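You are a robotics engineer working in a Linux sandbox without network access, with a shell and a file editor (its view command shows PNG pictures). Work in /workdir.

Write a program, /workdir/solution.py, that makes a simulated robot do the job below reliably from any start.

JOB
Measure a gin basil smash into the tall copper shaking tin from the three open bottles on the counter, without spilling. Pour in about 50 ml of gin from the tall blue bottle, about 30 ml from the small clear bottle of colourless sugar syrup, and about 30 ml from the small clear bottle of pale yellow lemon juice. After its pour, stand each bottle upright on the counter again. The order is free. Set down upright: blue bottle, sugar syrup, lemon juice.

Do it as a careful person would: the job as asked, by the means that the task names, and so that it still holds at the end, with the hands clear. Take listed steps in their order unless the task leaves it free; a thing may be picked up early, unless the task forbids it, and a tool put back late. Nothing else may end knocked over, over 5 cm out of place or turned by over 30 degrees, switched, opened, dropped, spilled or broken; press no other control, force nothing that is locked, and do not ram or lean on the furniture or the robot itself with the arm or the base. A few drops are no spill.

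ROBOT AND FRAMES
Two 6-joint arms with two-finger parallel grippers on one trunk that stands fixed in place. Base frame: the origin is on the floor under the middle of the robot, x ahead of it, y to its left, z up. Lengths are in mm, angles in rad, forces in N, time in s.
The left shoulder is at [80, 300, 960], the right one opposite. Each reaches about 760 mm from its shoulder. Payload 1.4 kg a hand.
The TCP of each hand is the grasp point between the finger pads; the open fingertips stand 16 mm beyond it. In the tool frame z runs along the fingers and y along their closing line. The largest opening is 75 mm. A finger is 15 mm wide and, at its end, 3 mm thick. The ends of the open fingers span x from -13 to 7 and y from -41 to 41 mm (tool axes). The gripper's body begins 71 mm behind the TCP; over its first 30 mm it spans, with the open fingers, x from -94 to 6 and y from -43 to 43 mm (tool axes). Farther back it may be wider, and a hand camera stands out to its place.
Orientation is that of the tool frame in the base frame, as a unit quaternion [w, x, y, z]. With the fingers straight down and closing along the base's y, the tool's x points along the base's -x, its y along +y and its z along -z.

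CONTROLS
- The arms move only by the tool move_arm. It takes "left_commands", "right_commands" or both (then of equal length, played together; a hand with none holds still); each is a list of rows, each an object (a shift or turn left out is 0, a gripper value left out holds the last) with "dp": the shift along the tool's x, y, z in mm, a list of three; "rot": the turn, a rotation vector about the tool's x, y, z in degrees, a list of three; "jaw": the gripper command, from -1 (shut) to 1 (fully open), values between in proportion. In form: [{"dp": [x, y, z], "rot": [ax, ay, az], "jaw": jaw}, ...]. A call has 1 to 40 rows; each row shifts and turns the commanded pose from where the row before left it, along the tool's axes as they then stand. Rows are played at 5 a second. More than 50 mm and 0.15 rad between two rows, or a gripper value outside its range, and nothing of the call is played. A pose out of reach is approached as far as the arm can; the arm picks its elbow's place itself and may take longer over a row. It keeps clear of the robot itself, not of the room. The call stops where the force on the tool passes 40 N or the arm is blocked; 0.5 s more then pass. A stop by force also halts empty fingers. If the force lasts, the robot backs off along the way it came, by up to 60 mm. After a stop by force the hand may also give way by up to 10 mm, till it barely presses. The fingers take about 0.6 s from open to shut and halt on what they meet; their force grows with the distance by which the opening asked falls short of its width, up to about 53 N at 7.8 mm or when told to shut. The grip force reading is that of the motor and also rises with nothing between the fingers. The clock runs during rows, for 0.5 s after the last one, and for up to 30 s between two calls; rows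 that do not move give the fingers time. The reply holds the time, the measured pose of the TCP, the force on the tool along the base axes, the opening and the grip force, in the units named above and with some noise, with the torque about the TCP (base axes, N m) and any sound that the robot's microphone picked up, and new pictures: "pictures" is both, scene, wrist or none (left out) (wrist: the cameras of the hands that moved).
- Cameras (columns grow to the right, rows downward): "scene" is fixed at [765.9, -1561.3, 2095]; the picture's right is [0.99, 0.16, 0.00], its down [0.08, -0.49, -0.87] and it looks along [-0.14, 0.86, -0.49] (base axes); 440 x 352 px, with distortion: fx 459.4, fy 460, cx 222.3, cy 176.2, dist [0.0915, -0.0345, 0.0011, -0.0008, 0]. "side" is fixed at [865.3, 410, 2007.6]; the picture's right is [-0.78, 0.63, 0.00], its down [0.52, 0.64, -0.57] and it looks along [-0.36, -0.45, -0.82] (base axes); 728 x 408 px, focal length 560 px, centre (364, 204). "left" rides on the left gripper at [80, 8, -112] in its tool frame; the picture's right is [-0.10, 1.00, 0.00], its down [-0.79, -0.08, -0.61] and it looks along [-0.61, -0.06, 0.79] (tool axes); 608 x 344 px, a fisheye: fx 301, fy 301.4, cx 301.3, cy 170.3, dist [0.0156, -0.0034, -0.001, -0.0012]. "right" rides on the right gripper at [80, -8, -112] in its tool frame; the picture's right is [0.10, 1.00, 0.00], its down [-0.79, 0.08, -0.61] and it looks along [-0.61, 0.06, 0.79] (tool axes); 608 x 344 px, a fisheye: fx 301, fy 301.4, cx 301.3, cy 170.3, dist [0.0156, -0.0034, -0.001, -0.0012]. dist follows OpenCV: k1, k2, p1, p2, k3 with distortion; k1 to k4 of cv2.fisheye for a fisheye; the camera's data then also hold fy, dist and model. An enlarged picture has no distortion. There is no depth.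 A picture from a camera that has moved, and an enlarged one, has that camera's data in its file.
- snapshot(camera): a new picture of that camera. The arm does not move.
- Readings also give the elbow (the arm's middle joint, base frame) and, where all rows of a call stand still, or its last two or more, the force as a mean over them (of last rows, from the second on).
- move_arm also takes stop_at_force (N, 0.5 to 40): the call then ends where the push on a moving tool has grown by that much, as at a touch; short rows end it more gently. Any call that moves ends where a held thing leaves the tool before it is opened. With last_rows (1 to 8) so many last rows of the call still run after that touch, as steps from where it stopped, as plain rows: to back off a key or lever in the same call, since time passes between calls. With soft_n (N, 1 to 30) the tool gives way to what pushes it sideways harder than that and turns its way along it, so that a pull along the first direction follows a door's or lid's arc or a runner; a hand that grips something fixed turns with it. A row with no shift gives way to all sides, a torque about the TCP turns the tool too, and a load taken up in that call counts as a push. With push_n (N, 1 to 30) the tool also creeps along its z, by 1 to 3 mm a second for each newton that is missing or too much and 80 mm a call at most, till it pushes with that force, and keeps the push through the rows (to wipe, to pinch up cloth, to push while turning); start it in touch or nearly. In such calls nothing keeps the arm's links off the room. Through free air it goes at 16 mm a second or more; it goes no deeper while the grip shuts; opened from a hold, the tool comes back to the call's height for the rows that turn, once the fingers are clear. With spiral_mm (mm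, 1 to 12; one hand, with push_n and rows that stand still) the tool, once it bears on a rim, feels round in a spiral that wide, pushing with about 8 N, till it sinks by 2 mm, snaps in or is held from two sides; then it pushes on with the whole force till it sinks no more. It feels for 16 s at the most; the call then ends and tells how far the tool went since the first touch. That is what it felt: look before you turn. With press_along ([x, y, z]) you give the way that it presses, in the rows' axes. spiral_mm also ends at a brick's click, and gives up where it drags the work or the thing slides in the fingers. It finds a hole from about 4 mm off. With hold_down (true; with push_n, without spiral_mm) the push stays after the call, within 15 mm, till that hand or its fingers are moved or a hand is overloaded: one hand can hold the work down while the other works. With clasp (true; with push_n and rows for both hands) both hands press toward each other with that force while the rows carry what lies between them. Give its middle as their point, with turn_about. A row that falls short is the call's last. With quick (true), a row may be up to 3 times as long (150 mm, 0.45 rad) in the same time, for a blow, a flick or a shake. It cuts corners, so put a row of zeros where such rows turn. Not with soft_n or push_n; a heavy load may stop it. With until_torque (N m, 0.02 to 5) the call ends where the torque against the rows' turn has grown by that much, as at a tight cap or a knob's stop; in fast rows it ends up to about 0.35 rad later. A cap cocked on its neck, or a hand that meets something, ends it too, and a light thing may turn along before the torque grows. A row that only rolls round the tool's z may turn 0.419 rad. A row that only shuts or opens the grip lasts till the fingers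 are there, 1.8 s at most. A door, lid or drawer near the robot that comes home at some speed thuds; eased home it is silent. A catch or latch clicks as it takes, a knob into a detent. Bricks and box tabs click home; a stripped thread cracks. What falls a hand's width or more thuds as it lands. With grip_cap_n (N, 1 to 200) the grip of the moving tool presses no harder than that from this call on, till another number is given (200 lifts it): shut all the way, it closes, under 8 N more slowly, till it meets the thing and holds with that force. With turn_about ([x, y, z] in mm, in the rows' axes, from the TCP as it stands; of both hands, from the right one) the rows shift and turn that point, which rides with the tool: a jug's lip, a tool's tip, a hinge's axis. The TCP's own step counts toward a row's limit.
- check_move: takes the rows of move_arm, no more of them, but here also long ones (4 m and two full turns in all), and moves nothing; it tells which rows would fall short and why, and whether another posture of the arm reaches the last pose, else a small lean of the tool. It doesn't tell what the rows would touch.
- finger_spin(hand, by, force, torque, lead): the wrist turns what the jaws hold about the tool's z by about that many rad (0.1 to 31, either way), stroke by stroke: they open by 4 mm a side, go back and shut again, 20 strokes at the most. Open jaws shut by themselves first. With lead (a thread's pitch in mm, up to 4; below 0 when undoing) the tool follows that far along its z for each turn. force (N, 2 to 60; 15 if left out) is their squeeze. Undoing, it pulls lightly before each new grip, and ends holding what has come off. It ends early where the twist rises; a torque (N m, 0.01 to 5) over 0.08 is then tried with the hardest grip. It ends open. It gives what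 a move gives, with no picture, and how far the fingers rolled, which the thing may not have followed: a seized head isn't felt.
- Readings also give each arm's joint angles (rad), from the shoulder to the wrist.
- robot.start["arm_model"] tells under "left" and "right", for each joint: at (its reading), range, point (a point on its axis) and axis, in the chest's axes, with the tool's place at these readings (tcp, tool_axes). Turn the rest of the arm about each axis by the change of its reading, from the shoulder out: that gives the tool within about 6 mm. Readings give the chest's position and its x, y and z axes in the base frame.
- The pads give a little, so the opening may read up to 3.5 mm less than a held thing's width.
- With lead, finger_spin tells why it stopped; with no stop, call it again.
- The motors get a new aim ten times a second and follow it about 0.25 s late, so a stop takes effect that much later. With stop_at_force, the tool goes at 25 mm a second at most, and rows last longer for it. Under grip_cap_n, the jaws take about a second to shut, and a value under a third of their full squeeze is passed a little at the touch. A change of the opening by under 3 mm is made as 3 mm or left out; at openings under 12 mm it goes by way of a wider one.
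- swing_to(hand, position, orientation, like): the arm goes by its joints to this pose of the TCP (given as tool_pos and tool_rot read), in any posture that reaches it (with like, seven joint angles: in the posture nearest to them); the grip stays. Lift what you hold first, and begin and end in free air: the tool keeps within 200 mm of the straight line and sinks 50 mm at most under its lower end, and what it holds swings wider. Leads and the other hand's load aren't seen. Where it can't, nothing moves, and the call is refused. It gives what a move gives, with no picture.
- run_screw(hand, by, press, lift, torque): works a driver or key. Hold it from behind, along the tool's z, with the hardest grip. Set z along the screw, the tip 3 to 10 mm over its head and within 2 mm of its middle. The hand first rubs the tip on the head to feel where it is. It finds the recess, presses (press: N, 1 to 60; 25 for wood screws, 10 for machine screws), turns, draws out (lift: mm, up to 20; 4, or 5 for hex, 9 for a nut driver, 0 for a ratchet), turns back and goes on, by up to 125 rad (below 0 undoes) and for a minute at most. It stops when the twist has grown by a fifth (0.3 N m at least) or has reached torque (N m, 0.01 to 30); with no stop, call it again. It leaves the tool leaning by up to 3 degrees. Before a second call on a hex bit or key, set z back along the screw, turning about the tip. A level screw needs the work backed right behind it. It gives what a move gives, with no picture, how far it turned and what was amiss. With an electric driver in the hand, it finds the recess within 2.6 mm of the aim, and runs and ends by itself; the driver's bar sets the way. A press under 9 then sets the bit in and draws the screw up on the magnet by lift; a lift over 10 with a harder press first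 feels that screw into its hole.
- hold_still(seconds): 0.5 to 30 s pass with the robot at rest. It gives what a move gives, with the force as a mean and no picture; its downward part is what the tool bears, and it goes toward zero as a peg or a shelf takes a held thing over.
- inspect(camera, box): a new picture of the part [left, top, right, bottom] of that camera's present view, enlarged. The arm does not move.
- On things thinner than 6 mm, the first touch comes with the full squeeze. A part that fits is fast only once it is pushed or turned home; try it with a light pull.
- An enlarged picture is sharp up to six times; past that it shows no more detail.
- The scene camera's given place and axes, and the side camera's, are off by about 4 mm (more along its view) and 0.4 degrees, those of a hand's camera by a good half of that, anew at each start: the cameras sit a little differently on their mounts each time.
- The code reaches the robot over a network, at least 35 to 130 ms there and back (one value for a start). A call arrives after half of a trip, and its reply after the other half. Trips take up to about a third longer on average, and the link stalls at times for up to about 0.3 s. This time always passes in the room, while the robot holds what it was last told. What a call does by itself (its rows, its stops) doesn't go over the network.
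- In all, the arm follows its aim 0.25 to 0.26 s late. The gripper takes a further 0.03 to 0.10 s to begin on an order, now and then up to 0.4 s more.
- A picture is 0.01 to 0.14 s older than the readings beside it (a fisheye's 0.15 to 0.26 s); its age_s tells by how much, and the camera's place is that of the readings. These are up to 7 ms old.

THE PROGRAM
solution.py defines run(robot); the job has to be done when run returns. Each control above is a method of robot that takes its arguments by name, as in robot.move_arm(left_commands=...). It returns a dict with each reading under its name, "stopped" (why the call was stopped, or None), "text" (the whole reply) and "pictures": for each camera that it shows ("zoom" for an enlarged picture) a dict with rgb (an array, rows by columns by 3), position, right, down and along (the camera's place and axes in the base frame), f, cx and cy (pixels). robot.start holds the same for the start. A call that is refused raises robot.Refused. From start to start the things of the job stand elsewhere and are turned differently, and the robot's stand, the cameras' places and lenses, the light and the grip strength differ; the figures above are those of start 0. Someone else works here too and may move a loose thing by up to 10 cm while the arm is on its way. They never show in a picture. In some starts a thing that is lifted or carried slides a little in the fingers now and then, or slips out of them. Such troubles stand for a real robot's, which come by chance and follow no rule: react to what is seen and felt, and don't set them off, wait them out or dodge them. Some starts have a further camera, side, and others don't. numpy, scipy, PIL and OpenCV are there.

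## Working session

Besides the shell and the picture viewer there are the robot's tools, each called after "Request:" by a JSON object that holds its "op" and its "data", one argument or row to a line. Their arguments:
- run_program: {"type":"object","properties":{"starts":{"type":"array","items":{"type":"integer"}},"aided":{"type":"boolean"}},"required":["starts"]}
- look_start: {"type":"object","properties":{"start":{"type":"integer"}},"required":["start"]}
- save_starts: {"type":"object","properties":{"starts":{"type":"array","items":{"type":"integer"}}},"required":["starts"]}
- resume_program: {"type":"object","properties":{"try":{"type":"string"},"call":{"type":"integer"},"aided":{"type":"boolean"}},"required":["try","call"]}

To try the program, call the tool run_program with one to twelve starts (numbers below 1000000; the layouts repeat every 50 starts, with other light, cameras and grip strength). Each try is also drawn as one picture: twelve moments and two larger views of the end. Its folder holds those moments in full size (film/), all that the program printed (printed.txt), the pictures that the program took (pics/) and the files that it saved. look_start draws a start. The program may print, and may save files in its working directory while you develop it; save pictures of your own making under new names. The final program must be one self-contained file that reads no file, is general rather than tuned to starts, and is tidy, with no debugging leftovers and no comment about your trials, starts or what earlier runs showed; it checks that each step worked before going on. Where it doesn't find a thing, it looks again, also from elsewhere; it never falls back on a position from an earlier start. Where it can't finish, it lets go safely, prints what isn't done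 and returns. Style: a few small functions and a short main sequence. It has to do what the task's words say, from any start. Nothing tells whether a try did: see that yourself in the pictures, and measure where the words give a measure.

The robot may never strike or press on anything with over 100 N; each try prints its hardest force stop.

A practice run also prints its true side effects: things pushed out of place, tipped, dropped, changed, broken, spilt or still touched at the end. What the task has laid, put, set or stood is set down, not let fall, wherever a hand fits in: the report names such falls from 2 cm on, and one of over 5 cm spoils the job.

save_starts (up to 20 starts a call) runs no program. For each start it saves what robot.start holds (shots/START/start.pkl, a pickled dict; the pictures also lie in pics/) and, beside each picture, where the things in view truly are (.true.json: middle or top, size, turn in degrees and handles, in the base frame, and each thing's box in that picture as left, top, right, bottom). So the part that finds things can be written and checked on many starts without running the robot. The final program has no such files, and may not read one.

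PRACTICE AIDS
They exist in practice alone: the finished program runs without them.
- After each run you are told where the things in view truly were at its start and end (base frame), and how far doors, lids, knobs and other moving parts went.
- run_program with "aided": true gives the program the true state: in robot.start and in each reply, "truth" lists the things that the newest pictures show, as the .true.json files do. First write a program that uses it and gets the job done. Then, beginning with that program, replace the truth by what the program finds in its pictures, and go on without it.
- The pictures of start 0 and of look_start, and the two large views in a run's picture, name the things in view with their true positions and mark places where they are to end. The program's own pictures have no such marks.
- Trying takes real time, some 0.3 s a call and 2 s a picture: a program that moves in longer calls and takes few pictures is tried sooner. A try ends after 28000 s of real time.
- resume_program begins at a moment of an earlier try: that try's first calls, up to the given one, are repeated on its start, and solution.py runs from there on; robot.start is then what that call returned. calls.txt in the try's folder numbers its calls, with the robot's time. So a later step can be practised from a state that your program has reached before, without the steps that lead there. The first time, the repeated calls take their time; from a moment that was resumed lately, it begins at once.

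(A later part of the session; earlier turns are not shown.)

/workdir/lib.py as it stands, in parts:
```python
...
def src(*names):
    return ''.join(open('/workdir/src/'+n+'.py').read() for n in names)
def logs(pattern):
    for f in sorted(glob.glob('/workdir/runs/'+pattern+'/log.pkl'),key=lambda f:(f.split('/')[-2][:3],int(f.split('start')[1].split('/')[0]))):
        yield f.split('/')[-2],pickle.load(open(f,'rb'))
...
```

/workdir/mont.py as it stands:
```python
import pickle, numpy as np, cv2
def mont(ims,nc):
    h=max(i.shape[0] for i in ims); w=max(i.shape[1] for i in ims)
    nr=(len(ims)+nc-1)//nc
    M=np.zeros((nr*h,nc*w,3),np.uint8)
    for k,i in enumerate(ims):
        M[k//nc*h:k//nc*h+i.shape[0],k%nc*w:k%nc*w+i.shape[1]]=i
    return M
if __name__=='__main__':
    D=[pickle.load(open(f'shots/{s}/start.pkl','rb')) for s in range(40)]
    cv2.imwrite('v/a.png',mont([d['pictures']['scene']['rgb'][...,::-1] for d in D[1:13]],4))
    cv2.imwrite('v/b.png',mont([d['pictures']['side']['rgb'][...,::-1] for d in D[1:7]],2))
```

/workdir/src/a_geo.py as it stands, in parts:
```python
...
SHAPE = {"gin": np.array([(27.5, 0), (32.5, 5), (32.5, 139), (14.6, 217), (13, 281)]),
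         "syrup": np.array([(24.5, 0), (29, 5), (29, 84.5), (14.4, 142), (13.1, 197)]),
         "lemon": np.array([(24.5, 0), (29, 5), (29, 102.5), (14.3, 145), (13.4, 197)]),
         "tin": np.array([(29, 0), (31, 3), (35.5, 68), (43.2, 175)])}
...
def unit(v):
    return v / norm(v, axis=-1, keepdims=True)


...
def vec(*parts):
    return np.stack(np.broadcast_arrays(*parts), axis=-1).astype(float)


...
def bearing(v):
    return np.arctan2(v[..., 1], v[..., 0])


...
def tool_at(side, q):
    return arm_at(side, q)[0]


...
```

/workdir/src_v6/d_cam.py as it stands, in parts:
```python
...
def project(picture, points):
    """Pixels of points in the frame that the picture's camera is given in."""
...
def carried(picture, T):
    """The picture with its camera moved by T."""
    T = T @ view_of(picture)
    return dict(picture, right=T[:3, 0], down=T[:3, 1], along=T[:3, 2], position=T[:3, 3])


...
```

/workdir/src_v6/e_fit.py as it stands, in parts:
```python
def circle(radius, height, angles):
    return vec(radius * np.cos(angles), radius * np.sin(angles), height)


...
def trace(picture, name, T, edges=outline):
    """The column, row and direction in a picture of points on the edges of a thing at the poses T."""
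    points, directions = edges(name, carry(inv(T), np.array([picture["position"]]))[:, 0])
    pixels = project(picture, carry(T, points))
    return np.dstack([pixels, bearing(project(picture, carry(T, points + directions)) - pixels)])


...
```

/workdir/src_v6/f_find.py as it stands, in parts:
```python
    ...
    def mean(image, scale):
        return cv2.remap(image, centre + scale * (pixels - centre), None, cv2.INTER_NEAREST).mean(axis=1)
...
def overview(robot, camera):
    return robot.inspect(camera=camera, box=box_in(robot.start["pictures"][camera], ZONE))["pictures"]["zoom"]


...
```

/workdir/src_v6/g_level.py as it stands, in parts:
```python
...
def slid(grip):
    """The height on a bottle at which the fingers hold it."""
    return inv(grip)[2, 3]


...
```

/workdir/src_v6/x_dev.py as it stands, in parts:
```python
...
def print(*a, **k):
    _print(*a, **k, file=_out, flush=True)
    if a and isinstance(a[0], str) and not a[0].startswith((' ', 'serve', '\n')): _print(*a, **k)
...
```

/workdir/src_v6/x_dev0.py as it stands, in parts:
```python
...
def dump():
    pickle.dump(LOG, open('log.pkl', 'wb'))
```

```bash
cd /workdir; grep -v "sight\|^$\|off goal\|  gap" runs/055_start88/dev.txt | cut -c1-190 | sed -n 1,400p | grep -n "" | sed -n 1,260p
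```

```text
1:  find gin 0.89 0.66
2:  find tin 1.2 0.94
3:   aligned 0.46 [-1.1  0.1 -0.5  0.1  0.5  0.6]
4:   aligned 0.54 [-1.4  0.4  2.2  1.2  1.1  1.9]
5:   aligned 0.38 [ 0.3 -0.6 -0.8 -0.6 -0.   0.7]
6:   aligned 0.40 [ 2.  -1.  -0.9 -0.2 -0.8 -0.4]
7:   aligned 0.32 [ 1.7  0.5 -0.7 -0.9 -0.8 -0.4]
8:   aligned 0.33 [ 0.5  1.5 -1.6  0.4 -0.1 -1.2]
9:  find lemon 0.66 0.38
10:  find syrup 0.33 0.16
11:  errors {'gin': array([2.7, 1.4]), 'syrup': array([-0.9,  1.4]), 'lemon': array([-1.6,  1.8]), 'tin': array([-3.1, -0.1])} [-0.2 -0.2 -0.3 -0.1 -1.   0.4  0.4 -1.4  0.5 -1.6  0.8  0.4]
12:serve gin right 18 57 t 25.5 yaw 0.57
13:  look gin right [ 3.9 -1. ] err [6.6 0.4] [ 0.3 -1.3  0.4 -1.5  0.8  0.1]
14:  look gin right [ 0.9 -0.9] err [ 7.5 -0.5] [ 0.2 -1.2  0.5 -1.5  0.7 -0.1]
15:    gain 0.7 at 8    foot 0.49 5.3 2.7
16:  lifted gin True [ 1.9  0.7 53.1] 62.8 [ 1.   0.8 -0.9] [997.0, 1281.0]
17:  lip [-12.2  10.3 220. ] -90.0 tin err [-3.5  0.4]
18:    gain 1.4 at 8    foot 0.63 5.0 3.2    gain 0.0 at 0    foot 0.63 5.0 3.2
19:  level 71.6 score 3.09/0.83 seen 1 [-3.  -1.3 53.2] [ 0.3  2.2 -0. ] [3.5, 9.4]
20:    gain 0.0 at 0    foot 0.63 5.0 3.4    gain 0.0 at 0    foot 0.64 4.9 3.4
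21:  level 72.6 score 2.81/0.78 seen 1 [-3.7 -1.2 53.8] [ 0.4  2.9 -0. ] [3.5, 8.8]
22:   tin 1.20 1.20
23:    gain 0.0 at 0    foot 0.62 4.8 3.3    gain 0.0 at 0    foot 0.59 4.8 3.0
24:  level 71.2 score 2.92/0.78 seen 1 [-3.8 -1.6 54.1] [0.3 3.2 0. ] [3.4, 8.4]
25:    gain 0.0 at 0    foot 0.62 4.8 3.2    gain 0.0 at 0    foot 0.61 4.8 3.2
26:  level 71.2 score 2.68/0.74 seen 1 [-4.  -1.2 54. ] [0.3 3.2 0. ] [3.7, 8.3]
27:  TIP gin vol 175.4 over 0.89 offset -0.20 got 2.5
28:   tin 1.20 1.20
29:    gain 0.0 at 0    foot 0.62 4.6 3.4    gain 0.0 at 0    foot 0.62 4.7 3.1
30:  level 65.0 score 3.91/0.76 seen 1 [-3.5 -1.2 54.2] [0.2 3.1 0. ] [3.5, 8.1]
31:    gain 0.0 at 0    foot 0.63 4.3 2.6    gain 0.0 at 0    foot 0.63 4.5 3.0
32:  level 64.8 score 3.81/0.81 seen 1 [-3.5 -1.5 53.9] [0.1 3.2 0. ] [3.7, 8.5]
33:  TIP gin vol 172.9 over 1.89 offset 0.28 got 17.5
34:   tin 1.19 1.19
35:    gain 0.0 at 0    foot 0.62 4.9 3.1    gain 0.0 at 0    foot 0.62 4.9 3.1
36:  level 61.0 score 4.65/0.77 seen 1 [-3.8 -1.3 54.6] [0.1 3.6 0. ] [2.8, 7.3]
37:    gain 0.0 at 0    foot 0.62 4.8 3.1    gain 0.0 at 0    foot 0.62 4.6 2.9
38:  level 61.0 score 3.82/0.80 seen 1 [-4.2 -1.8 54.3] [0.1 3.4 0. ] [3.1, 8.1]
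39:  TIP gin vol 155.5 over 1.75 offset 0.51 got 10.8
40:   tin 1.21 1.21
41:    gain 0.0 at 0    foot 0.65 3.6 4.8    gain 0.0 at 0    foot 0.65 3.5 4.8
42:  level 60.8 score 3.95/0.79 seen 1 [-3.7 -1.7 57.9] [-0.4  1.8  0. ] [2.7, 8.5]
43:    gain 0.0 at 0    foot 0.73 2.0 4.0    gain 0.0 at 0    foot 0.73 2.0 4.0
44:  level 60.4 score 4.56/0.75 seen 1 [-2.9 -1.9 64.3] [-0.4  1.3  0. ] [2.9, 8.0]
45:  TIP gin vol 144.7 over 1.67 offset 0.70 got 1.1
46:   tin 1.20 1.20
47:    gain 0.0 at 0    foot 0.64 1.8 3.0    gain 0.0 at 0    foot 0.71 2.0 3.5
48:  level 57.0 score 5.11/0.78 seen 1 [-2.5 -1.8 64.3] [-0.7  1.6  0. ] [3.2, 7.2]
49:    gain 0.0 at 0    foot 0.74 2.4 3.4    gain 0.0 at 0    foot 0.72 2.4 3.5
50:  level 57.0 score 3.51/0.85 seen 1 [-2.9 -1.7 63.9] [-0.5  1.2  0. ] [3.2, 7.9]
51:  TIP gin vol 143.5 over 2.13 offset 1.19 got 10.0
52:   tin 1.20 1.20
53:    gain 0.0 at 0    foot 0.20 1.3 2.9    gain 0.0 at 0    foot 0.19 1.3 2.8
54:  level 54.8 score 3.61/0.86 seen 1 [-2.8 -1.8 69.6] [-0.4  0.1  0. ] [2.9, 8.2]
55:    gain 0.0 at 0    foot 0.23 1.3 3.1    gain 0.0 at 0    foot 0.25 1.4 3.2
56:  level 54.2 score 3.23/0.97 seen 1 [-3.1 -1.7 69.6] [-0.4 -0.2  0. ] [2.8, 8.3]
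57:  TIP gin vol 133.6 over 1.83 offset 1.20 got 6.9
58: put gin [33.5 62.5] yaw 0.64
59:  look gin right [-1.5  0.1] err [7.5 2.1] [ 0.2 -1.2  0.4 -1.5  0.7 -0.2]
60:serve syrup right 19 56 t 325.0 yaw -0.01
61:  look syrup right [7.2 0.1] err [6.8 1.4] [ 0.2 -1.3  0.5 -1.6  0.7  0. ]
62:  look syrup right [-0.9 -0.4] err [6.  1.1] [ 0.3 -1.3  0.5 -1.6  0.7  0. ]
63:    gain 0.0 at 0    foot 0.01 2.4 1.5
64:  lifted syrup True [ 3.  -0.9 54.3] 54.8 [ 0.2 -0.1 -6.8] [991.0, 1190.0]
65:  lip [  6.2 -14.8 257. ] 90.0 tin err [-3.1  0.3]
66:    gain 0.0 at 0    foot 0.04 6.7 7.9    gain 0.0 at 0    foot 0.04 6.9 8.1
67:  level 51.0 score 1.46/0.92 seen 1 [ 3.9 -1.4 54.7] [-0.2  0.1  0. ] [0.4, 1.5]
68:    gain 0.0 at 0    foot 0.03 6.5 7.9    gain 0.0 at 0    foot 0.04 6.5 7.7
69:  level 50.4 score 0.97/0.83 seen 1 [ 4.3 -1.4 54.4] [-0.5  0.7  0. ] [1.2, 1.7]
70: put syrup [0. 0.] yaw -0.53
71:  look syrup right [-1.  -0.1] err [ 6.9 -1. ] [ 0.3 -1.3  0.6 -1.6  0.8  0.1]
72:serve lemon right 19 56 t 394.4 yaw 0.11
73:  look lemon right [11.7 -1.8] err [9.8 0.2] [ 0.3 -0.5 -0.2 -1.3  0.7 -0.1]
74:  look lemon right [-1.5  0. ] err [8.3 0.2] [ 0.3 -0.  -0.6 -1.2  0.7 -0.1]
75:    gain 0.0 at 0    foot 0.02 0.9 3.9
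76:  lifted lemon True [ 2.4 -1.1 50.5] 56.5 [ -0.3  -0.  -16.7] [980.0, 1180.0]
77:  lip [  1.3 -15.9 257. ] 90.0 tin err [-1.6  1. ]
78:    gain 0.0 at 0    foot 0.02 0.6 5.5    gain 0.0 at 0    foot 0.02 0.5 5.4
79:  level 63.4 score 2.06/0.72 seen 1 [ 3.2 -1.2 50.4] [-0.  1. -0.] [-1.7, -2.4]
80:    gain 0.0 at 0    foot -0.00 0.5 4.7    gain 0.0 at 0    foot -0.00 0.5 4.9
81:  level 63.4 score 1.80/0.88 seen 1 [ 3.1 -1.6 50.3] [-0.   0.8 -0. ] [-1.7, -2.2]
82:   tin 1.20 1.20
83:    gain 0.0 at 0    foot 0.01 0.6 5.3    gain 0.0 at 0    foot 0.00 0.6 5.1
84:  level 60.4 score 2.01/0.77 seen 1 [ 3.7 -1.4 50.9] [-0.3  0.6  0. ] [-1.7, -2.5]
85:    gain 0.0 at 0    foot -0.01 0.6 5.3    gain 0.0 at 0    foot 0.00 0.5 5.3
86:  level 59.4 score 1.88/0.75 seen 1 [ 6.1 -1.6 50.5] [-0.1  0.6  0. ] [-2.2, -1.7]
87:  TIP lemon vol 120.5 over 3.58 offset 1.40 got 7.7
88:   tin 1.21 1.21
89:    gain 0.0 at 0    foot 0.03 0.4 5.8    gain 0.0 at 0    foot 0.01 0.4 5.8
90:  level 55.2 score 1.46/0.86 seen 1 [ 7.2 -0.9 50.9] [-0.5  0.4  0. ] [-1.7, -1.7]
91:    gain 1.0 at 4    foot 0.01 0.6 3.1    gain 1.3 at 4    foot 0.01 0.6 3.1
92:  level 40.4 score 0.93/0.91 seen 1 [ 8.1 -1.3 50.8] [-0.6  0.8  0. ] [-1.7, 4.1]
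93: put lemon [-112.3 -296.2] yaw -0.19
94:  look lemon right [2.5 2.1] err [11.5  3.1] [ 0.4  0.1 -0.7 -1.   0.8 -0.1]
95:serve lemon right 19 56 t 543.4 yaw 0.86
96:  look lemon right [-3.6 -0.4] err [7.9 2.6] [ 0.3  0.  -0.6 -1.2  0.8 -0.2]
97:  look lemon right [-1.4 -2.6] err [ 6.5 -0. ] [ 0.4  0.  -0.6 -1.2  0.8 -0.2]
98:    gain 35.1 at 80
99:  lifted lemon False [ -0.4  -4.2 135.7] 25.2 [ 7.8  5.1 27.5] [940.0, 1138.0]
100:   down 128.51310964810023 144.0944593729971 25.1
101:serve lemon right 19 56 t 576.5 yaw 0.85
102:  look lemon right [-13.9 -20. ] err [8.6 4.9] [ 0.4  0.  -0.6 -1.3  0.8 -0.2]
103:  look lemon right [-0.5 -2.3] err [8.1 2.7] [ 0.4 -0.  -0.5 -1.4  0.8 -0.3]
104:  look lemon right [ 0.6 -0.8] err [8.8 1.9] [ 0.4 -0.  -0.5 -1.4  0.8 -0.2]
105:    gain 0.0 at 0    foot -0.02 1.4 7.7
106:  lifted lemon True [ 3.  -2.  57.5] 54.9 [ 0.3 -0.  -5.2] [992.0, 1190.0]
107:  lip [  1.3 -15.9 257. ] 90.0 tin err [-1.6  1.5]
108:    gain 0.0 at 0    foot 0.01 0.6 6.1    gain 0.0 at 0    foot 0.03 0.6 5.9
109:  level 54.6 score 4.18/0.64 seen 1 [ 6.1 -1.6 57.5] [0.1 1.3 0. ] [-1.2, -1.9]
110:    gain 0.0 at 0    foot 0.01 0.4 6.1    gain 0.0 at 0    foot 0.01 0.4 6.1
111:  level 54.8 score 4.19/0.69 seen 1 [ 4.6 -1.3 57. ] [-0.1 -0.1  0. ] [-1.2, -1.8]
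112:  TIP lemon vol 112.7 over 4.04 offset 1.70 got 11.5
113:   tin 1.20 1.20
114:    gain 0.0 at 0    foot 0.03 0.7 6.1    gain 0.0 at 0    foot 0.03 0.7 5.8
115:  level 54.6 score 3.85/0.83 seen 1 [ 6.3 -1.3 57.6] [ 0.1  1.3 -0. ] [-1.4, -2.1]
116:    gain 0.0 at 0    foot 0.04 0.6 5.7    gain 0.0 at 0    foot 0.03 0.7 5.7
117:  level 54.4 score 3.92/0.66 seen 1 [ 6.2 -1.4 57.3] [ 0.2  1.6 -0. ] [-1.5, -1.5]
118:  TIP lemon vol 101.3 over 2.80 offset 1.76 got 0.4
119:   tin 1.20 1.20
120:    gain 0.0 at 0    foot -0.01 1.4 5.2    gain 0.0 at 0    foot -0.01 1.4 5.3
121:  level 50.8 score 2.86/0.85 seen 1 [ 7.6 -0.9 62.4] [ 0.1  0.7 -0. ] [-1.3, -1.4]
122:    gain 0.0 at 0    foot -0.01 0.8 5.6    gain 0.0 at 0    foot -0.01 0.9 5.8
123:  level 50.6 score 2.61/0.79 seen 1 [ 8.1 -1.3 66.5] [ 0.4  0.4 -0. ] [-1.3, -1.2]
124:  TIP lemon vol 100.8 over 3.81 offset 2.23 got 8.4
125: put lemon [16.2 24.1] yaw 0.33
126:  look lemon right [0.1 3.6] err [9.1 3.6] [ 0.4  0.  -0.5 -1.4  0.8 -0.2]
127:serve lemon right 19 56 t 717.7 yaw 0.34
128:  look lemon right [-0.1  0.3] err [9.  3.9] [ 0.4  0.  -0.5 -1.4  0.8 -0.2]
129:  look lemon right [-0.6 -1.9] err [8.5 2. ] [ 0.4  0.  -0.5 -1.4  0.8 -0.2]
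130:    gain 0.0 at 0    foot -0.01 0.5 6.2
131:  lifted lemon True [ 3.9 -1.2 57.1] 53.4 [ 0.4 -0.1 -5.8] [991.0, 1189.0]
132:  lip [  1.3 -15.9 257. ] 90.0 tin err [-1.4  1.5]
133:    gain 0.0 at 0    foot 0.01 0.4 5.5    gain 0.0 at 0    foot 0.02 0.4 5.5
134:  level 51.4 score 3.89/0.72 seen 1 [ 2.9 -0.7 57. ] [-0.3 -0.1 -0. ] [-0.9, -1.9]
135:    gain 0.0 at 0    foot 0.03 0.3 3.1    gain 0.0 at 0    foot 0.04 0.4 3.0
136:  level 51.2 score 2.11/1.03 seen 1 [ 4.6 -0.9 57.3] [-0.1  1.7 -0. ] [-1.4, 0.4]
137:   tin 1.20 1.20
138:    gain 0.0 at 0    foot 0.03 0.9 5.1    gain 0.0 at 0    foot 0.02 0.9 5.2
139:  level 50.8 score 4.08/0.70 seen 1 [ 5.1 -1.2 60. ] [ 0.1  1.4 -0. ] [-1.5, -2.5]
140:    gain 0.0 at 0    foot 0.03 0.9 4.9    gain 0.0 at 0    foot 0.03 0.9 4.8
141:  level 50.4 score 2.56/0.68 seen 1 [ 5.1 -0.9 59.5] [ 0.1  1.7 -0. ] [-1.4, -2.0]
142:  TIP lemon vol 93.8 over 2.32 offset 1.91 got 1.5
143: put lemon [ 0.5 -2. ] yaw 0.33
144:  look lemon right [0.7 4.5] err [8.7 2.5] [ 0.4  0.  -0.6 -1.4  0.8 -0.2]
145:serve syrup right 16 56 t 810.3 yaw 0.52
146:  look syrup right [-1.7  0.3] err [8.8 1.8] [ 0.4  0.  -0.6 -1.3  0.8 -0.2]
147:  look syrup right [1.7 2.7] err [10.5  4.5] [ 0.4  0.  -0.6 -1.3  0.8 -0.2]
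148:   note 828.7 stopped (right hand): the held thing left the tool; the commanded pose is now the measured one
149:   miss [ 5.9  2.1 19. ] 0.33 [ 0.2 -0.9 -0.5 -3.  -0.7  0.6] [-13.7  -1.9 111.9  12.   50.3 -19.8] [2.2, -1.3, 1.4]
150:Trouble: stopped (right hand): the held thing left the tool; the commanded pose is now the measured one
151: cpu 278.912929181
152:   down 119.97747627479885 136.39441243015563 31.3
153:  find gin 0.89 0.67
154:  find tin 1.21 0.92
155:   aligned 0.46 [-0.1 -0.4 -0.2 -0.2  0.1  1.2]
156:   aligned 0.51 [-1.3 -0.8  2.7  0.5  1.3  2.6]
157:   aligned 0.33 [ 1.   0.9 -0.6  0.3 -0.8  0.8]
158:   aligned 0.40 [ 1.  -0.4 -0.3 -0.2 -0.6 -0.3]
159:   aligned 0.33 [ 0.6  0.9 -1.6 -0.1 -0.1  0.7]
160:   aligned 0.30 [ 1.   1.2 -0.8  0.4 -0.3 -0.3]
161:  find lemon 0.56 0.28
162:  find syrup 0.29 0.17
163:  errors {'gin': array([ 3.6, -0.6]), 'syrup': array([-0.7,  1.5]), 'lemon': array([ 1.7, -0.9]), 'tin': array([-0.9, -0.4])} [-0.2  0.  -0.6 -0.1 -1.   0.3  0.4 -0.  -0.5 -1.3  0.8 -0.2]
164:serve syrup right 17 56 t 861.2 yaw 0.50
165:  look syrup right [9.  1.5] err [8.2 3. ] [ 0.3 -0.  -0.6 -1.3  0.8 -0.2]
166:  look syrup right [-0.4 -1.2] err [7.9 1.8] [ 0.4 -0.  -0.6 -1.3  0.8 -0.2]
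167:    gain 5.1 at 2    foot -0.00 0.7 3.3
168:  lifted syrup True [ 3.2 -3.7 57.5] 55.0 [ 0.3 -0.3 -7.1] [990.0, 1189.0]
169:  lip [ -1.2 -16.  257. ] 90.0 tin err [-1.  -0.3]
170:    gain 0.0 at 0    foot 0.01 0.5 0.8    gain 0.0 at 0    foot 0.01 0.5 0.7
171:  level 50.4 score 2.73/0.84 seen 1 [ 4.2 -1.3 56.7] [-0.1  1.3 -0. ] [-0.8, -1.4]
172:    gain 4.3 at 10    foot 0.01 0.9 0.6    gain 4.8 at 12    foot 0.05 0.5 1.2
173:  level 46.2 score 2.24/0.83 seen 1 [ 8.8 -2.4 54.4] [-0.1  5.  -0. ] [2.5, 1.9]
174:    gain 8.7 at 14
175:  unseen [ 9.7 -2.  57.9]
176: put syrup [0. 0.] yaw -0.02
177:  look syrup right [22.1 -0.2] err [8.  3.7] [ 0.3 -0.1 -0.5 -1.3  0.8 -0.2]
178:serve syrup right 17 56 t 963.4 yaw -0.02
179:  look syrup right [2.8 0.6] err [10.8  4.2] [ 0.3 -0.1 -0.5 -1.3  0.8 -0.2]
180:  look syrup right [ 1.  -1.2] err [11.8  3. ] [ 0.4 -0.1 -0.5 -1.3  0.8 -0.2]
181:    gain 0.0 at 0    foot -0.01 3.1 2.2
182:  lifted syrup True [ 5.7 -1.1 58.4] 53.5 [ 0.2 -0.7 -5.9] [990.0, 1189.0]
183:  lip [ -1.2 -16.  257. ] 90.0 tin err [-1.1 -0.4]
184:    gain 0.0 at 0    foot 0.03 1.4 0.6
185:  unseen [ 6.2 -0.4 68.5]
186: put syrup [0. 0.] yaw -0.02
187:  look syrup right [-5.1  2.1] err [11.7  2.1] [ 0.4 -0.1 -0.5 -1.4  0.8 -0.1]
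188:serve syrup right 17 56 t 1018.4 yaw -0.02
189:  look syrup right [-0.6  0.8] err [11.1  2.9] [ 0.4 -0.1 -0.5 -1.4  0.8 -0.1]
190:  look syrup right [-1.1 -2. ] err [10.   0.9] [ 0.4 -0.1 -0.5 -1.4  0.8 -0.1]
191:    gain 0.0 at 0    foot 0.00 2.6 4.7
192:  lifted syrup True [ 3.3 -0.8 59.4] 53.4 [-1.1  0.2 -7.3] [987.0, 1185.0]
193:  lip [ -1.2 -16.  257. ] 90.0 tin err [-0.9 -0.4]
194:    gain 15.5 at 22
195:  unseen [ 7.  -2.  69.3]
196: put syrup [0. 0.] yaw -0.02
197:  look syrup right [5.9 0.9] err [9.9 1.8] [ 0.4 -0.1 -0.5 -1.4  0.8 -0.1]
198:serve syrup right 17 56 t 1068.9 yaw -0.02
199:  look syrup right [10.9  2.3] err [20.8  4.1] [ 0.4 -0.1 -0.4 -1.4  0.8 -0.1]
200:  look syrup right [-5.9 -0.6] err [14.9  3.5] [ 0.4 -0.1 -0.5 -1.4  0.8 -0.1]
201:    gain 0.0 at 0    foot 0.00 3.5 0.9
202:  lifted syrup False [ 7.2 -1.  67.7] 53.4 [ 0.5  0.1 -5.4] [992.0, 1190.0]
203:  lip [ -1.2 -16.  257. ] 90.0 tin err [-1.  -0.4]
204:    gain 0.0 at 0    foot 0.03 1.0 0.9    gain 0.0 at 0    foot 0.03 1.0 0.9
205:  level 51.0 score 1.62/0.85 seen 1 [ 8.3 -0.6 57.2] [-0.2  0.9 -0. ] [-1.4, -1.5]
206:    gain 9.6 at 20
207:  unseen [12.3 -2.  63.9]
208: put syrup [0. 0.] yaw -0.02
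209:  look syrup right [12.4 -0.2] err [8.2 2.3] [ 0.4 -0.1 -0.4 -1.4  0.8 -0.1]
210:serve syrup right 17 56 t 1128.1 yaw -0.02
211:  look syrup right [1.8 1.8] err [10.   4.1] [ 0.4 -0.1 -0.4 -1.4  0.8 -0.1]
212:  look syrup right [-1.1 -1. ] err [8.9 3.1] [ 0.4 -0.1 -0.5 -1.4  0.8 -0.1]
213:    gain 0.0 at 0    foot 0.00 3.4 1.6
214:  lifted syrup True [ 3.6 -1.1 56.1] 53.5 [-0.5 -0.6 -7.6] [990.0, 1188.0]
215:  lip [ -1.2 -16.  257. ] 90.0 tin err [-1.1 -0.4]
216:    gain 17.4 at 24
217:  unseen [ 7.5 -2.  71.7]
218: put syrup [0. 0.] yaw -0.01
219:  look syrup right [ 1.8 -0.3] err [10.7  2.9] [ 0.4 -0.1 -0.4 -1.4  0.8 -0.1]
220:serve syrup right 17 56 t 1175.8 yaw -0.01
221:  look syrup right [-0.1  0.9] err [10.6  3.8] [ 0.4 -0.1 -0.4 -1.4  0.8 -0.1]
222:  look syrup right [-1.3 -1. ] err [9.3 2.8] [ 0.4 -0.1 -0.5 -1.4  0.8 -0.1]
223:    gain 0.0 at 0    foot -0.00 3.3 2.6
224:  lifted syrup True [ 4.2 -0.7 58. ] 53.5 [-0.4 -0.  -8.4] [987.0, 1186.0]
225:  lip [ -1.2 -16.  257. ] 90.0 tin err [-1.  -0.4]
226:    gain 2.7 at 10    foot 0.03 0.9 0.4
227:  unseen [ 8.  -1.9 67.9]
228: put syrup [0. 0.] yaw -0.02
229:  look syrup right [4.3 0.8] err [10.6  3.6] [ 0.4 -0.1 -0.4 -1.4  0.8 -0.1]
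230:serve syrup right 17 56 t 1227.0 yaw -0.01
231:  look syrup right [ 0.4 -0.2] err [11.1  3.4] [ 0.4 -0.2 -0.4 -1.4  0.8 -0.1]
232:  look syrup right [-0.5 -1.1] err [10.5  2.3] [ 0.4 -0.1 -0.4 -1.4  0.8 -0.1]
233:    gain 0.0 at 0    foot 0.00 3.0 1.3
234:  lifted syrup True [ 4.6 -0.7 56.9] 53.4 [ 0.3  0.2 -7.4] [989.0, 1188.0]
235:  lip [ -1.2 -16.  257. ] 90.0 tin err [-1.  -0.4]
236:    gain 3.5 at 10    foot 0.02 0.9 0.7    gain 2.8 at 12    foot 0.03 1.0 0.7
237:  level 49.2 score 1.55/0.81 seen 1 [ 9.7 -1.6 57. ] [-0.1  3.2  0. ] [-0.9, -0.2]
238:    gain 3.3 at 12    foot 0.03 0.9 0.7    gain 3.3 at 12    foot 0.03 1.0 0.7
239:  level 48.8 score 1.65/0.77 seen 1 [10.1 -2.2 57.1] [-0.2  3.2  0. ] [-0.5, -0.6]
240:   tin 1.20 1.20
241:    gain 16.0 at 26
242:  unseen [ 9.7 -2.3 74.1]
243: put syrup [0. 0.] yaw -0.02
244:  look syrup right [3.4 0.2] err [9.9 2.5] [ 0.4 -0.2 -0.4 -1.4  0.8 -0. ]
245:serve syrup right 17 56 t 1311.0 yaw -0.02
246:  look syrup right [0.6 1.5] err [10.5  4. ] [ 0.4 -0.2 -0.4 -1.4  0.8 -0. ]
247:  look syrup right [-1.1 -0.9] err [9.4 3.1] [ 0.4 -0.2 -0.4 -1.4  0.8 -0. ]
248:    gain 0.0 at 0    foot -0.00 3.6 1.8
249:  lifted syrup True [ 4.7 -1.  57.2] 53.4 [ 0.7 -0.1 -6.6] [990.0, 1189.0]
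250:  lip [ -1.2 -16.  257. ] 90.0 tin err [-0.9 -0.4]
251:    gain 4.1 at 8    foot 0.02 0.9 0.6    gain 4.1 at 10    foot 0.03 0.9 0.4
252:  unseen [ 9.6 -1.8 66.8]
253: put syrup [0. 0.] yaw -0.01
254:  look syrup right [5.6 1.2] err [10.   3.3] [ 0.4 -0.2 -0.4 -1.4  0.8 -0. ]
255:serve syrup right 17 56 t 1367.3 yaw -0.01
256:  look syrup right [0.6 0.6] err [10.7  3.9] [ 0.4 -0.2 -0.4 -1.4  0.8 -0. ]
257:  look syrup right [-1.2 -1.1] err [9.4 2.8] [ 0.4 -0.2 -0.4 -1.4  0.8 -0. ]
258:    gain 0.0 at 0    foot -0.00 3.5 1.6
259:  lifted syrup True [ 4.  -0.5 56. ] 53.5 [ 0.3 -0.1 -7.3] [990.0, 1189.0]
260:  lip [ -1.2 -16.  257. ] 90.0 tin err [-0.9 -0.4]
```

View /workdir/runs/055_start88/film.png

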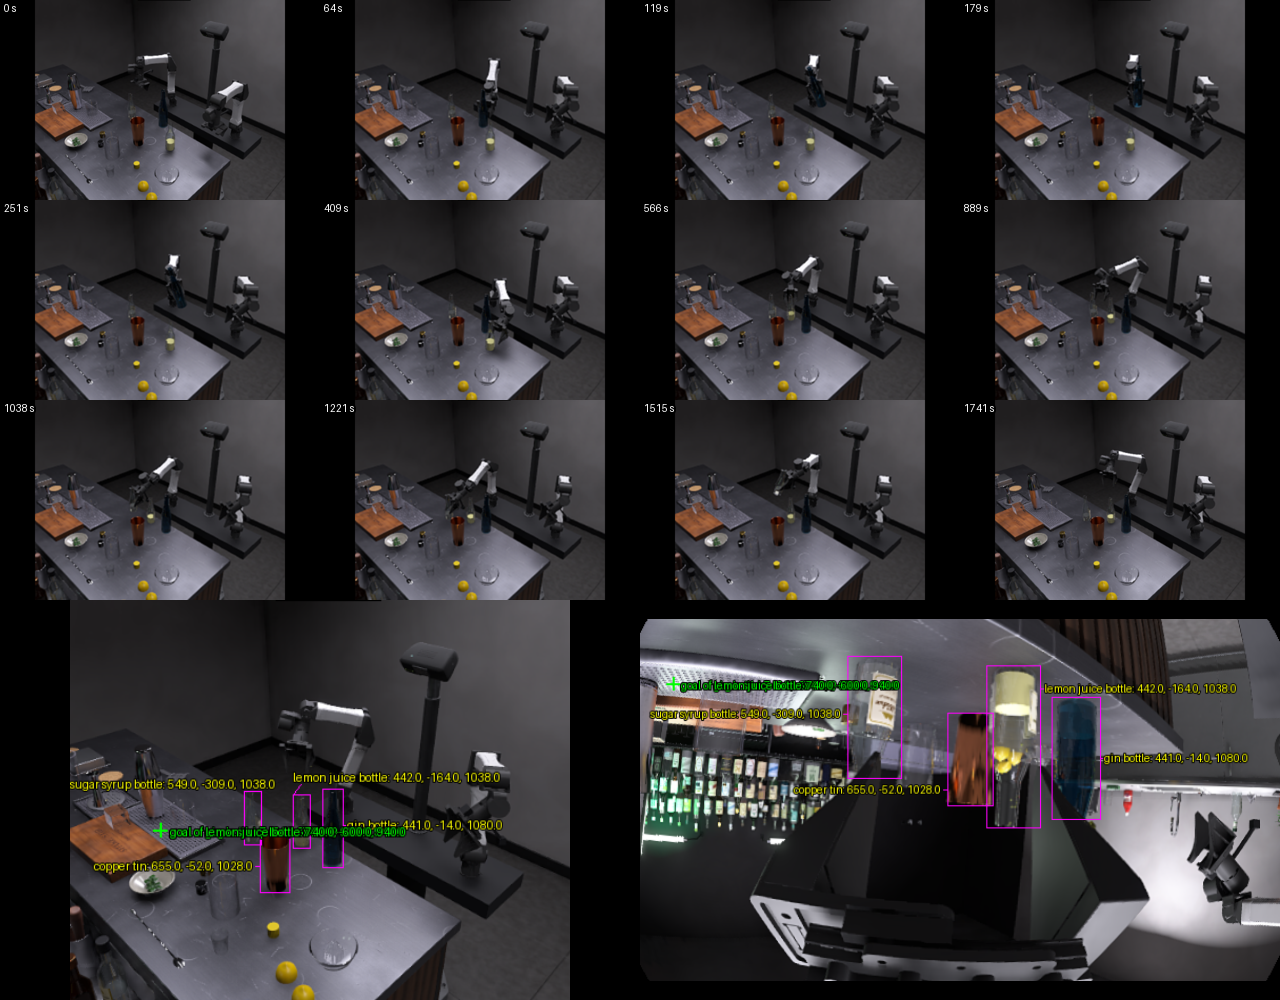

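```bash
cd /workdir; cat lib.py; cat > t69.py <<'EOF'
from lib import *
exec(src('a_geo','b_plan','d_cam','e_fit','g_level'))
L=pickle.load(open('runs/055_start88/log.pkl','rb'))
E=[e for e in L if e['tag'] in('unseen','level') and e['name']=='syrup']
ims=[]
for i,e in enumerate(E):
    tz=[round(float(197/2-(inv(t['tool']@e['grip'])@(t['centre']+[1]))[2]),1) for t in e['truths'] if 'centre' in t]
    print(i,e['tag'],round(e['t']),inv(e['before'])[:3,3].round(1),inv(e['grip'])[:3,3].round(1),tz,e.get('level'))
for i in [0,2,4,5,6,9,10,11]:
    e=E[i]; row=[]
    for p in e['pictures'][:1]:
        im=p['rgb'].copy()
        m=trace(p,'syrup',e['before'][None],close_outline)[0]
        for u,v,_ in m: cv2.circle(im,(int(u),int(v)),1,(255,0,0),-1)
        cv2.putText(im,str(i),(5,25),0,.8,(255,255,0),2)
        ims.append(cv2.resize(im,(480,int(480*im.shape[0]/im.shape[1]))))
print([i.shape for i in ims], e['pictures'][0]['rgb'].shape)
cv2.imwrite('v/a.png',np.vstack([np.hstack(ims[k:k+4]) for k in (0,4)])[...,::-1])
EOF
python t69.py
```

```text
import pickle,glob,sys,cv2,numpy as np
from mont import mont
def src(*names):
    return ''.join(open('/workdir/src/'+n+'.py').read() for n in names)
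def logs(pattern):
    for f in sorted(glob.glob('/workdir/runs/'+pattern+'/log.pkl'),key=lambda f:(f.split('/')[-2][:3],int(f.split('start')[1].split('/')[0]))):
        yield f.split('/')[-2],pickle.load(open(f,'rb'))
def save(ims,nc,name='a',scale=1):
    M=mont(ims,nc)
    if scale!=1: M=cv2.resize(M,None,fx=scale,fy=scale,interpolation=cv2.INTER_AREA)
    cv2.imwrite(f'/workdir/v/{name}.png',M[...,::-1])
def draw(G,pic,name,T,col=(255,0,0),im=None,gamma=.6,edges='outline'):
    if im is None: im=(255*(pic['rgb']/255.)**gamma).astype(np.uint8).copy()
    eye=G['carry'](np.linalg.inv(T),np.array([pic['position']]))
    p,d=G[edges](name,eye)
    for u,v in G['project'](pic,G['carry'](T,p[0])):
        if abs(u)<5000 and abs(v)<5000: cv2.circle(im,(int(round(u)),int(round(v))),1,col,-1)
    return im
def truepose(G,e,name):
    c=np.array(e['true'][name]['centre'][:2]+[940.])
    return G['pose'](c,[0,0,G['bearing'](c-e['pic']['position'])])
np.set_printoptions(precision=1,suppress=True,linewidth=200)
def rectify(G,pic,T,top,k=4,w=45,gamma=.5,grid=True):
    """view on the silhouette surface: column = radius (signed) of the cylinder whose tangent this is"""
    eye=G['carry'](np.linalg.inv(T),np.array([pic['position']]))[0]
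    r,h=np.meshgrid(np.arange(-w,w,1/k),np.arange(top+10,-15,-1/k))
    a=G['bearing'](eye)+np.arccos(r/np.hypot(*eye[:2]))*-1
    P=G['carry'](T,G['circle'](r,h,a).reshape(-1,3)); px=G['project'](pic,P).reshape(r.shape+(2,)).astype(np.float32)
    im=cv2.remap(pic['rgb'],px[...,0],px[...,1],cv2.INTER_CUBIC); im=(255*(im/255.)**gamma).astype(np.uint8)
    if grid:
        for y in range(0,int(top)+10,10):
            v=int((top+10-y)*k); im[v,::6]=(255,255,0); cv2.putText(im,str(y),(0,v),0,.35,(255,255,0))
        for x in range(-40,41,10): im[::6,int((x+w)*k)]=(255,255,0)
    return im
0 level 357 [ 3.  0. 56.] [ 3.9 -1.4 54.7] [0.4, 1.5] 51.00000000000005
1 level 369 [ 3.9 -1.4 54.7] [ 4.3 -1.4 54.4] [1.2, 1.7] 50.40000000000005
2 level 918 [ 3.  0. 56.] [ 4.2 -1.3 56.7] [-0.8, -1.4] 50.40000000000005
3 level 930 [ 4.2 -1.3 56.7] [ 8.8 -2.4 54.4] [2.5, 1.9] 46.200000000000045
4 unseen 943 [ 8.8 -2.4 54.4] [ 9.7 -2.  57.9] [-1.2, -0.2] None
5 unseen 998 [ 3.  0. 56.] [ 6.2 -0.4 68.5] [-11.5, -12.1] None
6 unseen 1049 [ 3.  0. 56.] [ 7.  -2.  69.3] [-7.4, -7.9] None
7 level 1097 [ 3.  0. 56.] [ 8.3 -0.6 57.2] [-1.4, -1.5] 51.00000000000005
8 unseen 1108 [ 8.3 -0.6 57.2] [12.3 -2.  63.9] [-6.4, -6.0] None
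9 unseen 1156 [ 3.  0. 56.] [ 7.5 -2.  71.7] [-9.9, -10.0] None
10 unseen 1208 [ 3.  0. 56.] [ 8.  -1.9 67.9] [-9.9, -11.2] None
11 level 1255 [ 3.  0. 56.] [ 9.7 -1.6 57. ] [-0.9, -0.2] 49.200000000000045
12 level 1267 [ 9.7 -1.6 57. ] [10.1 -2.2 57.1] [-0.5, -0.6] 48.80000000000005
13 unseen 1290 [10.1 -2.2 57.1] [ 9.7 -2.3 74.1] [-11.5, -11.4] None
14 unseen 1344 [ 3.  0. 56.] [ 9.6 -1.8 66.8] [-10.6, -9.9] None
15 unseen 1399 [ 3.  0. 56.] [ 8.9 -2.  60.2] [-4.2, -3.8] None
16 unseen 1451 [ 3.  0. 56.] [ 9.5 -2.1 70.4] [-14.0, -10.5] None
17 level 1508 [ 3.  0. 56.] [ 9.  -1.9 57.3] [-0.5, -1.3] 48.600000000000044
18 unseen 1521 [ 9.  -1.9 57.3] [10.2 -1.8 67.3] [-10.0, -11.1] None
19 unseen 1576 [ 3.  0. 56.] [ 7.9 -1.7 64. ] [-6.3, -7.0] None
20 unseen 1715 [ 3.  0. 56.] [ 7.4 -1.9 63.4] [-6.1, -7.1] None
[(480, 480, 3), (480, 480, 3), (480, 480, 3), (480, 480, 3), (480, 480, 3), (480, 480, 3), (480, 480, 3), (480, 480, 3)] (608, 608, 3)
```

View /workdir/v/a.png

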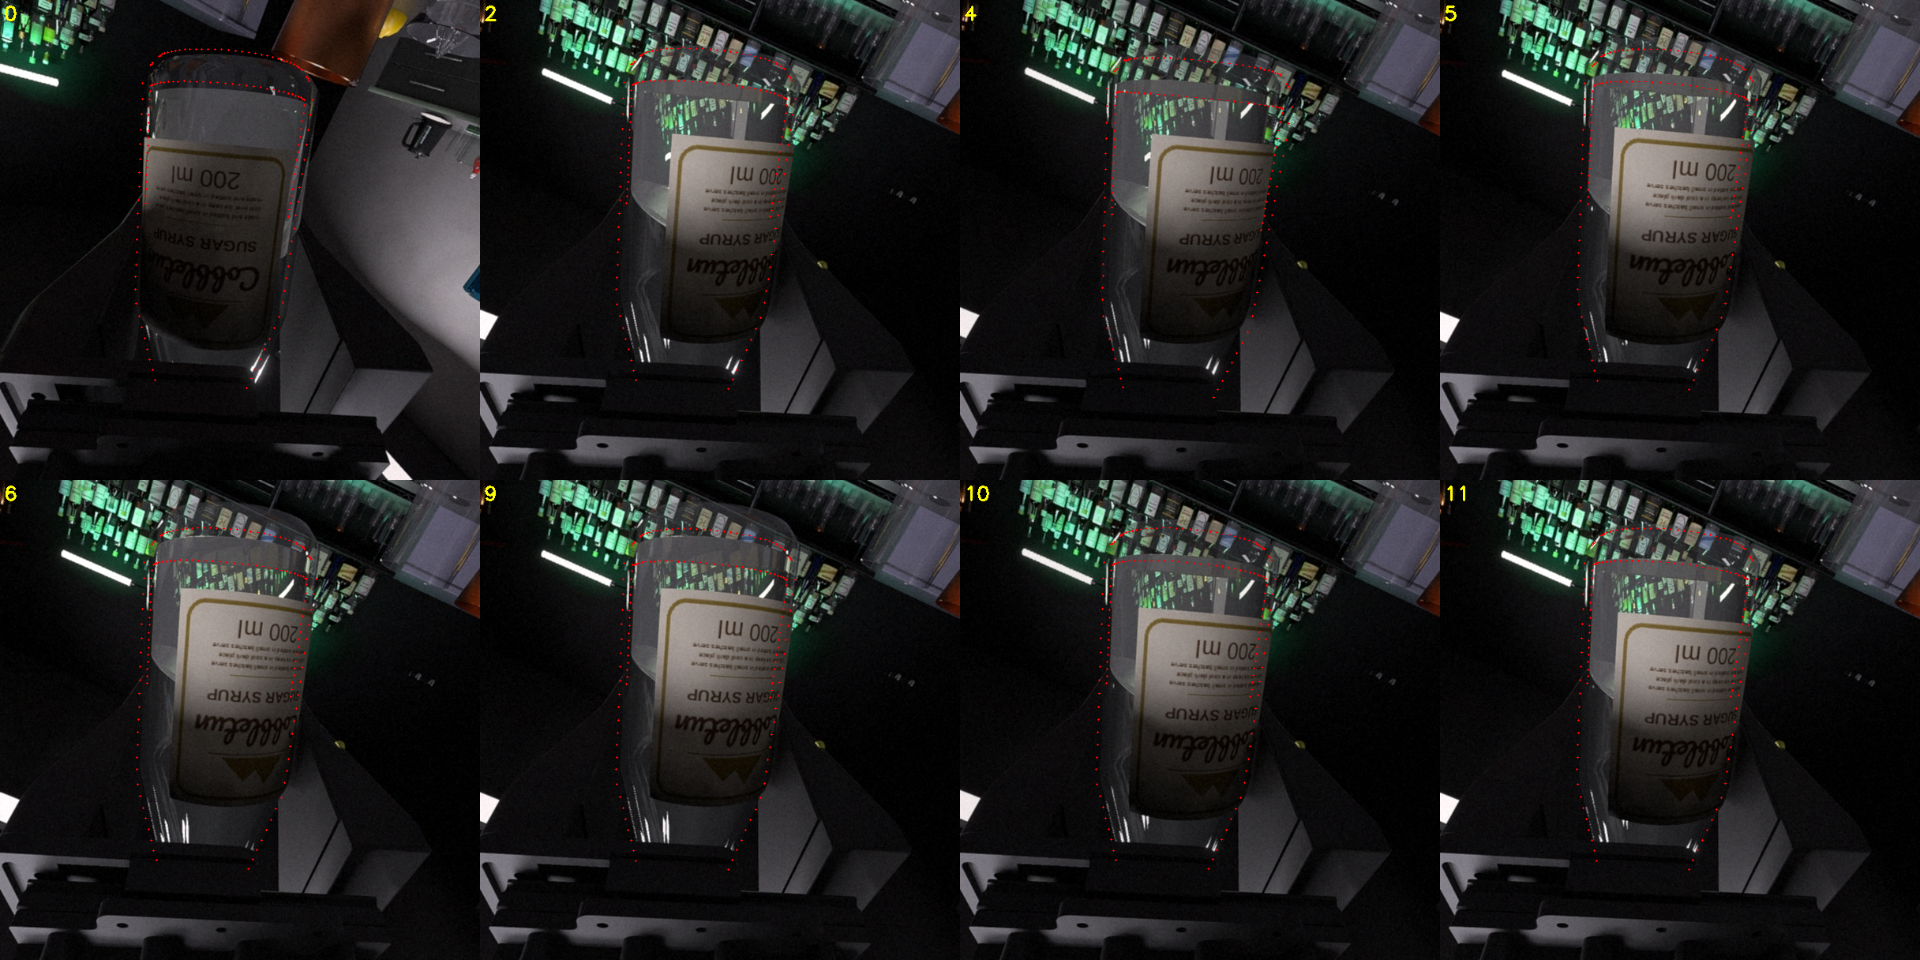

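```bash
cd /workdir; cat > t70.py <<'EOF'
from lib import *
exec(src('a_geo','b_plan','d_cam','e_fit','g_level'))
# panorama of the background from gauging pictures, and list of directions
pano=np.zeros((240,720,3),np.uint8); B,El=np.meshgrid(np.radians(np.linspace(90,-90,720)),np.radians(np.linspace(30,-30,240)))
D=vec(np.cos(B)*np.cos(El),np.sin(B)*np.cos(El),np.sin(El))
rows=[]; keepE=[]
for run,L in logs('05[345]*'):
    for e in L:
        if e['tag'] in('unseen','level'):
            tz=[float(SHAPE[e['name']][-1,1]/2-(inv(t['tool']@e['grip'])@(t['centre']+[1]))[2]) for t in e['truths'] if 'centre' in t]
            d=[]
            for p,t in zip(e['pictures'],e['truths']):
                v=t['tool'][:3,:3]@unit((e['before']@[-25,0,4,1])[:3]-p['position']); d+=[np.degrees(bearing(v)),np.degrees(np.arcsin(v[2]))]
            rows.append((run,e['name'],e['side'],e['tag'],np.mean(tz) if tz else np.nan,slid(e['grip']),*d))
            if e['name']=='syrup' or len(keepE)%1==0: keepE.append(dict(e,run=run))
    if run=='055_start88':
        for e in L:
            if e['tag']=='survey':
                for p in e['pictures']:
                    q=carried(p,tool_at(p['side'],p['angles'])); px=project(q,q['position']+2500*D).astype(np.float32)
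                    im=cv2.remap(q['rgb'],px[...,0],px[...,1],cv2.INTER_LINEAR); m=(im.sum(2)>0)&(px[...,1]<170); pano[m]=im[m]
                break
pickle.dump(keepE,open('gaugings.pkl','wb'))
pano=cv2.resize((255*(pano/255.)**.6).astype(np.uint8),None,fx=2,fy=2)
for r in rows:
    if r[1]=='syrup':
        for b,el in (r[6:8],r[8:10]): cv2.circle(pano,(int((90-b)*8),int((30-el)*8)),2,(255,0,0) if r[3]=='unseen' else (0,120,255),-1)
for b in range(-80,81,20): cv2.putText(pano,str(b),((90-b)*8,15),0,.5,(255,255,0))
cv2.imwrite('v/a.png',pano[...,::-1])
print(len(rows))
for r in rows:
    if r[3]=='unseen' and r[0]!='055_start88': print(r[:4],np.round(r[4:],0))
EOF
time python t70.py
```

```text
bash: 15145 Killed                     python t70.py

real	2m55.699s
user	0m1.623s
sys	1m8.332s
```

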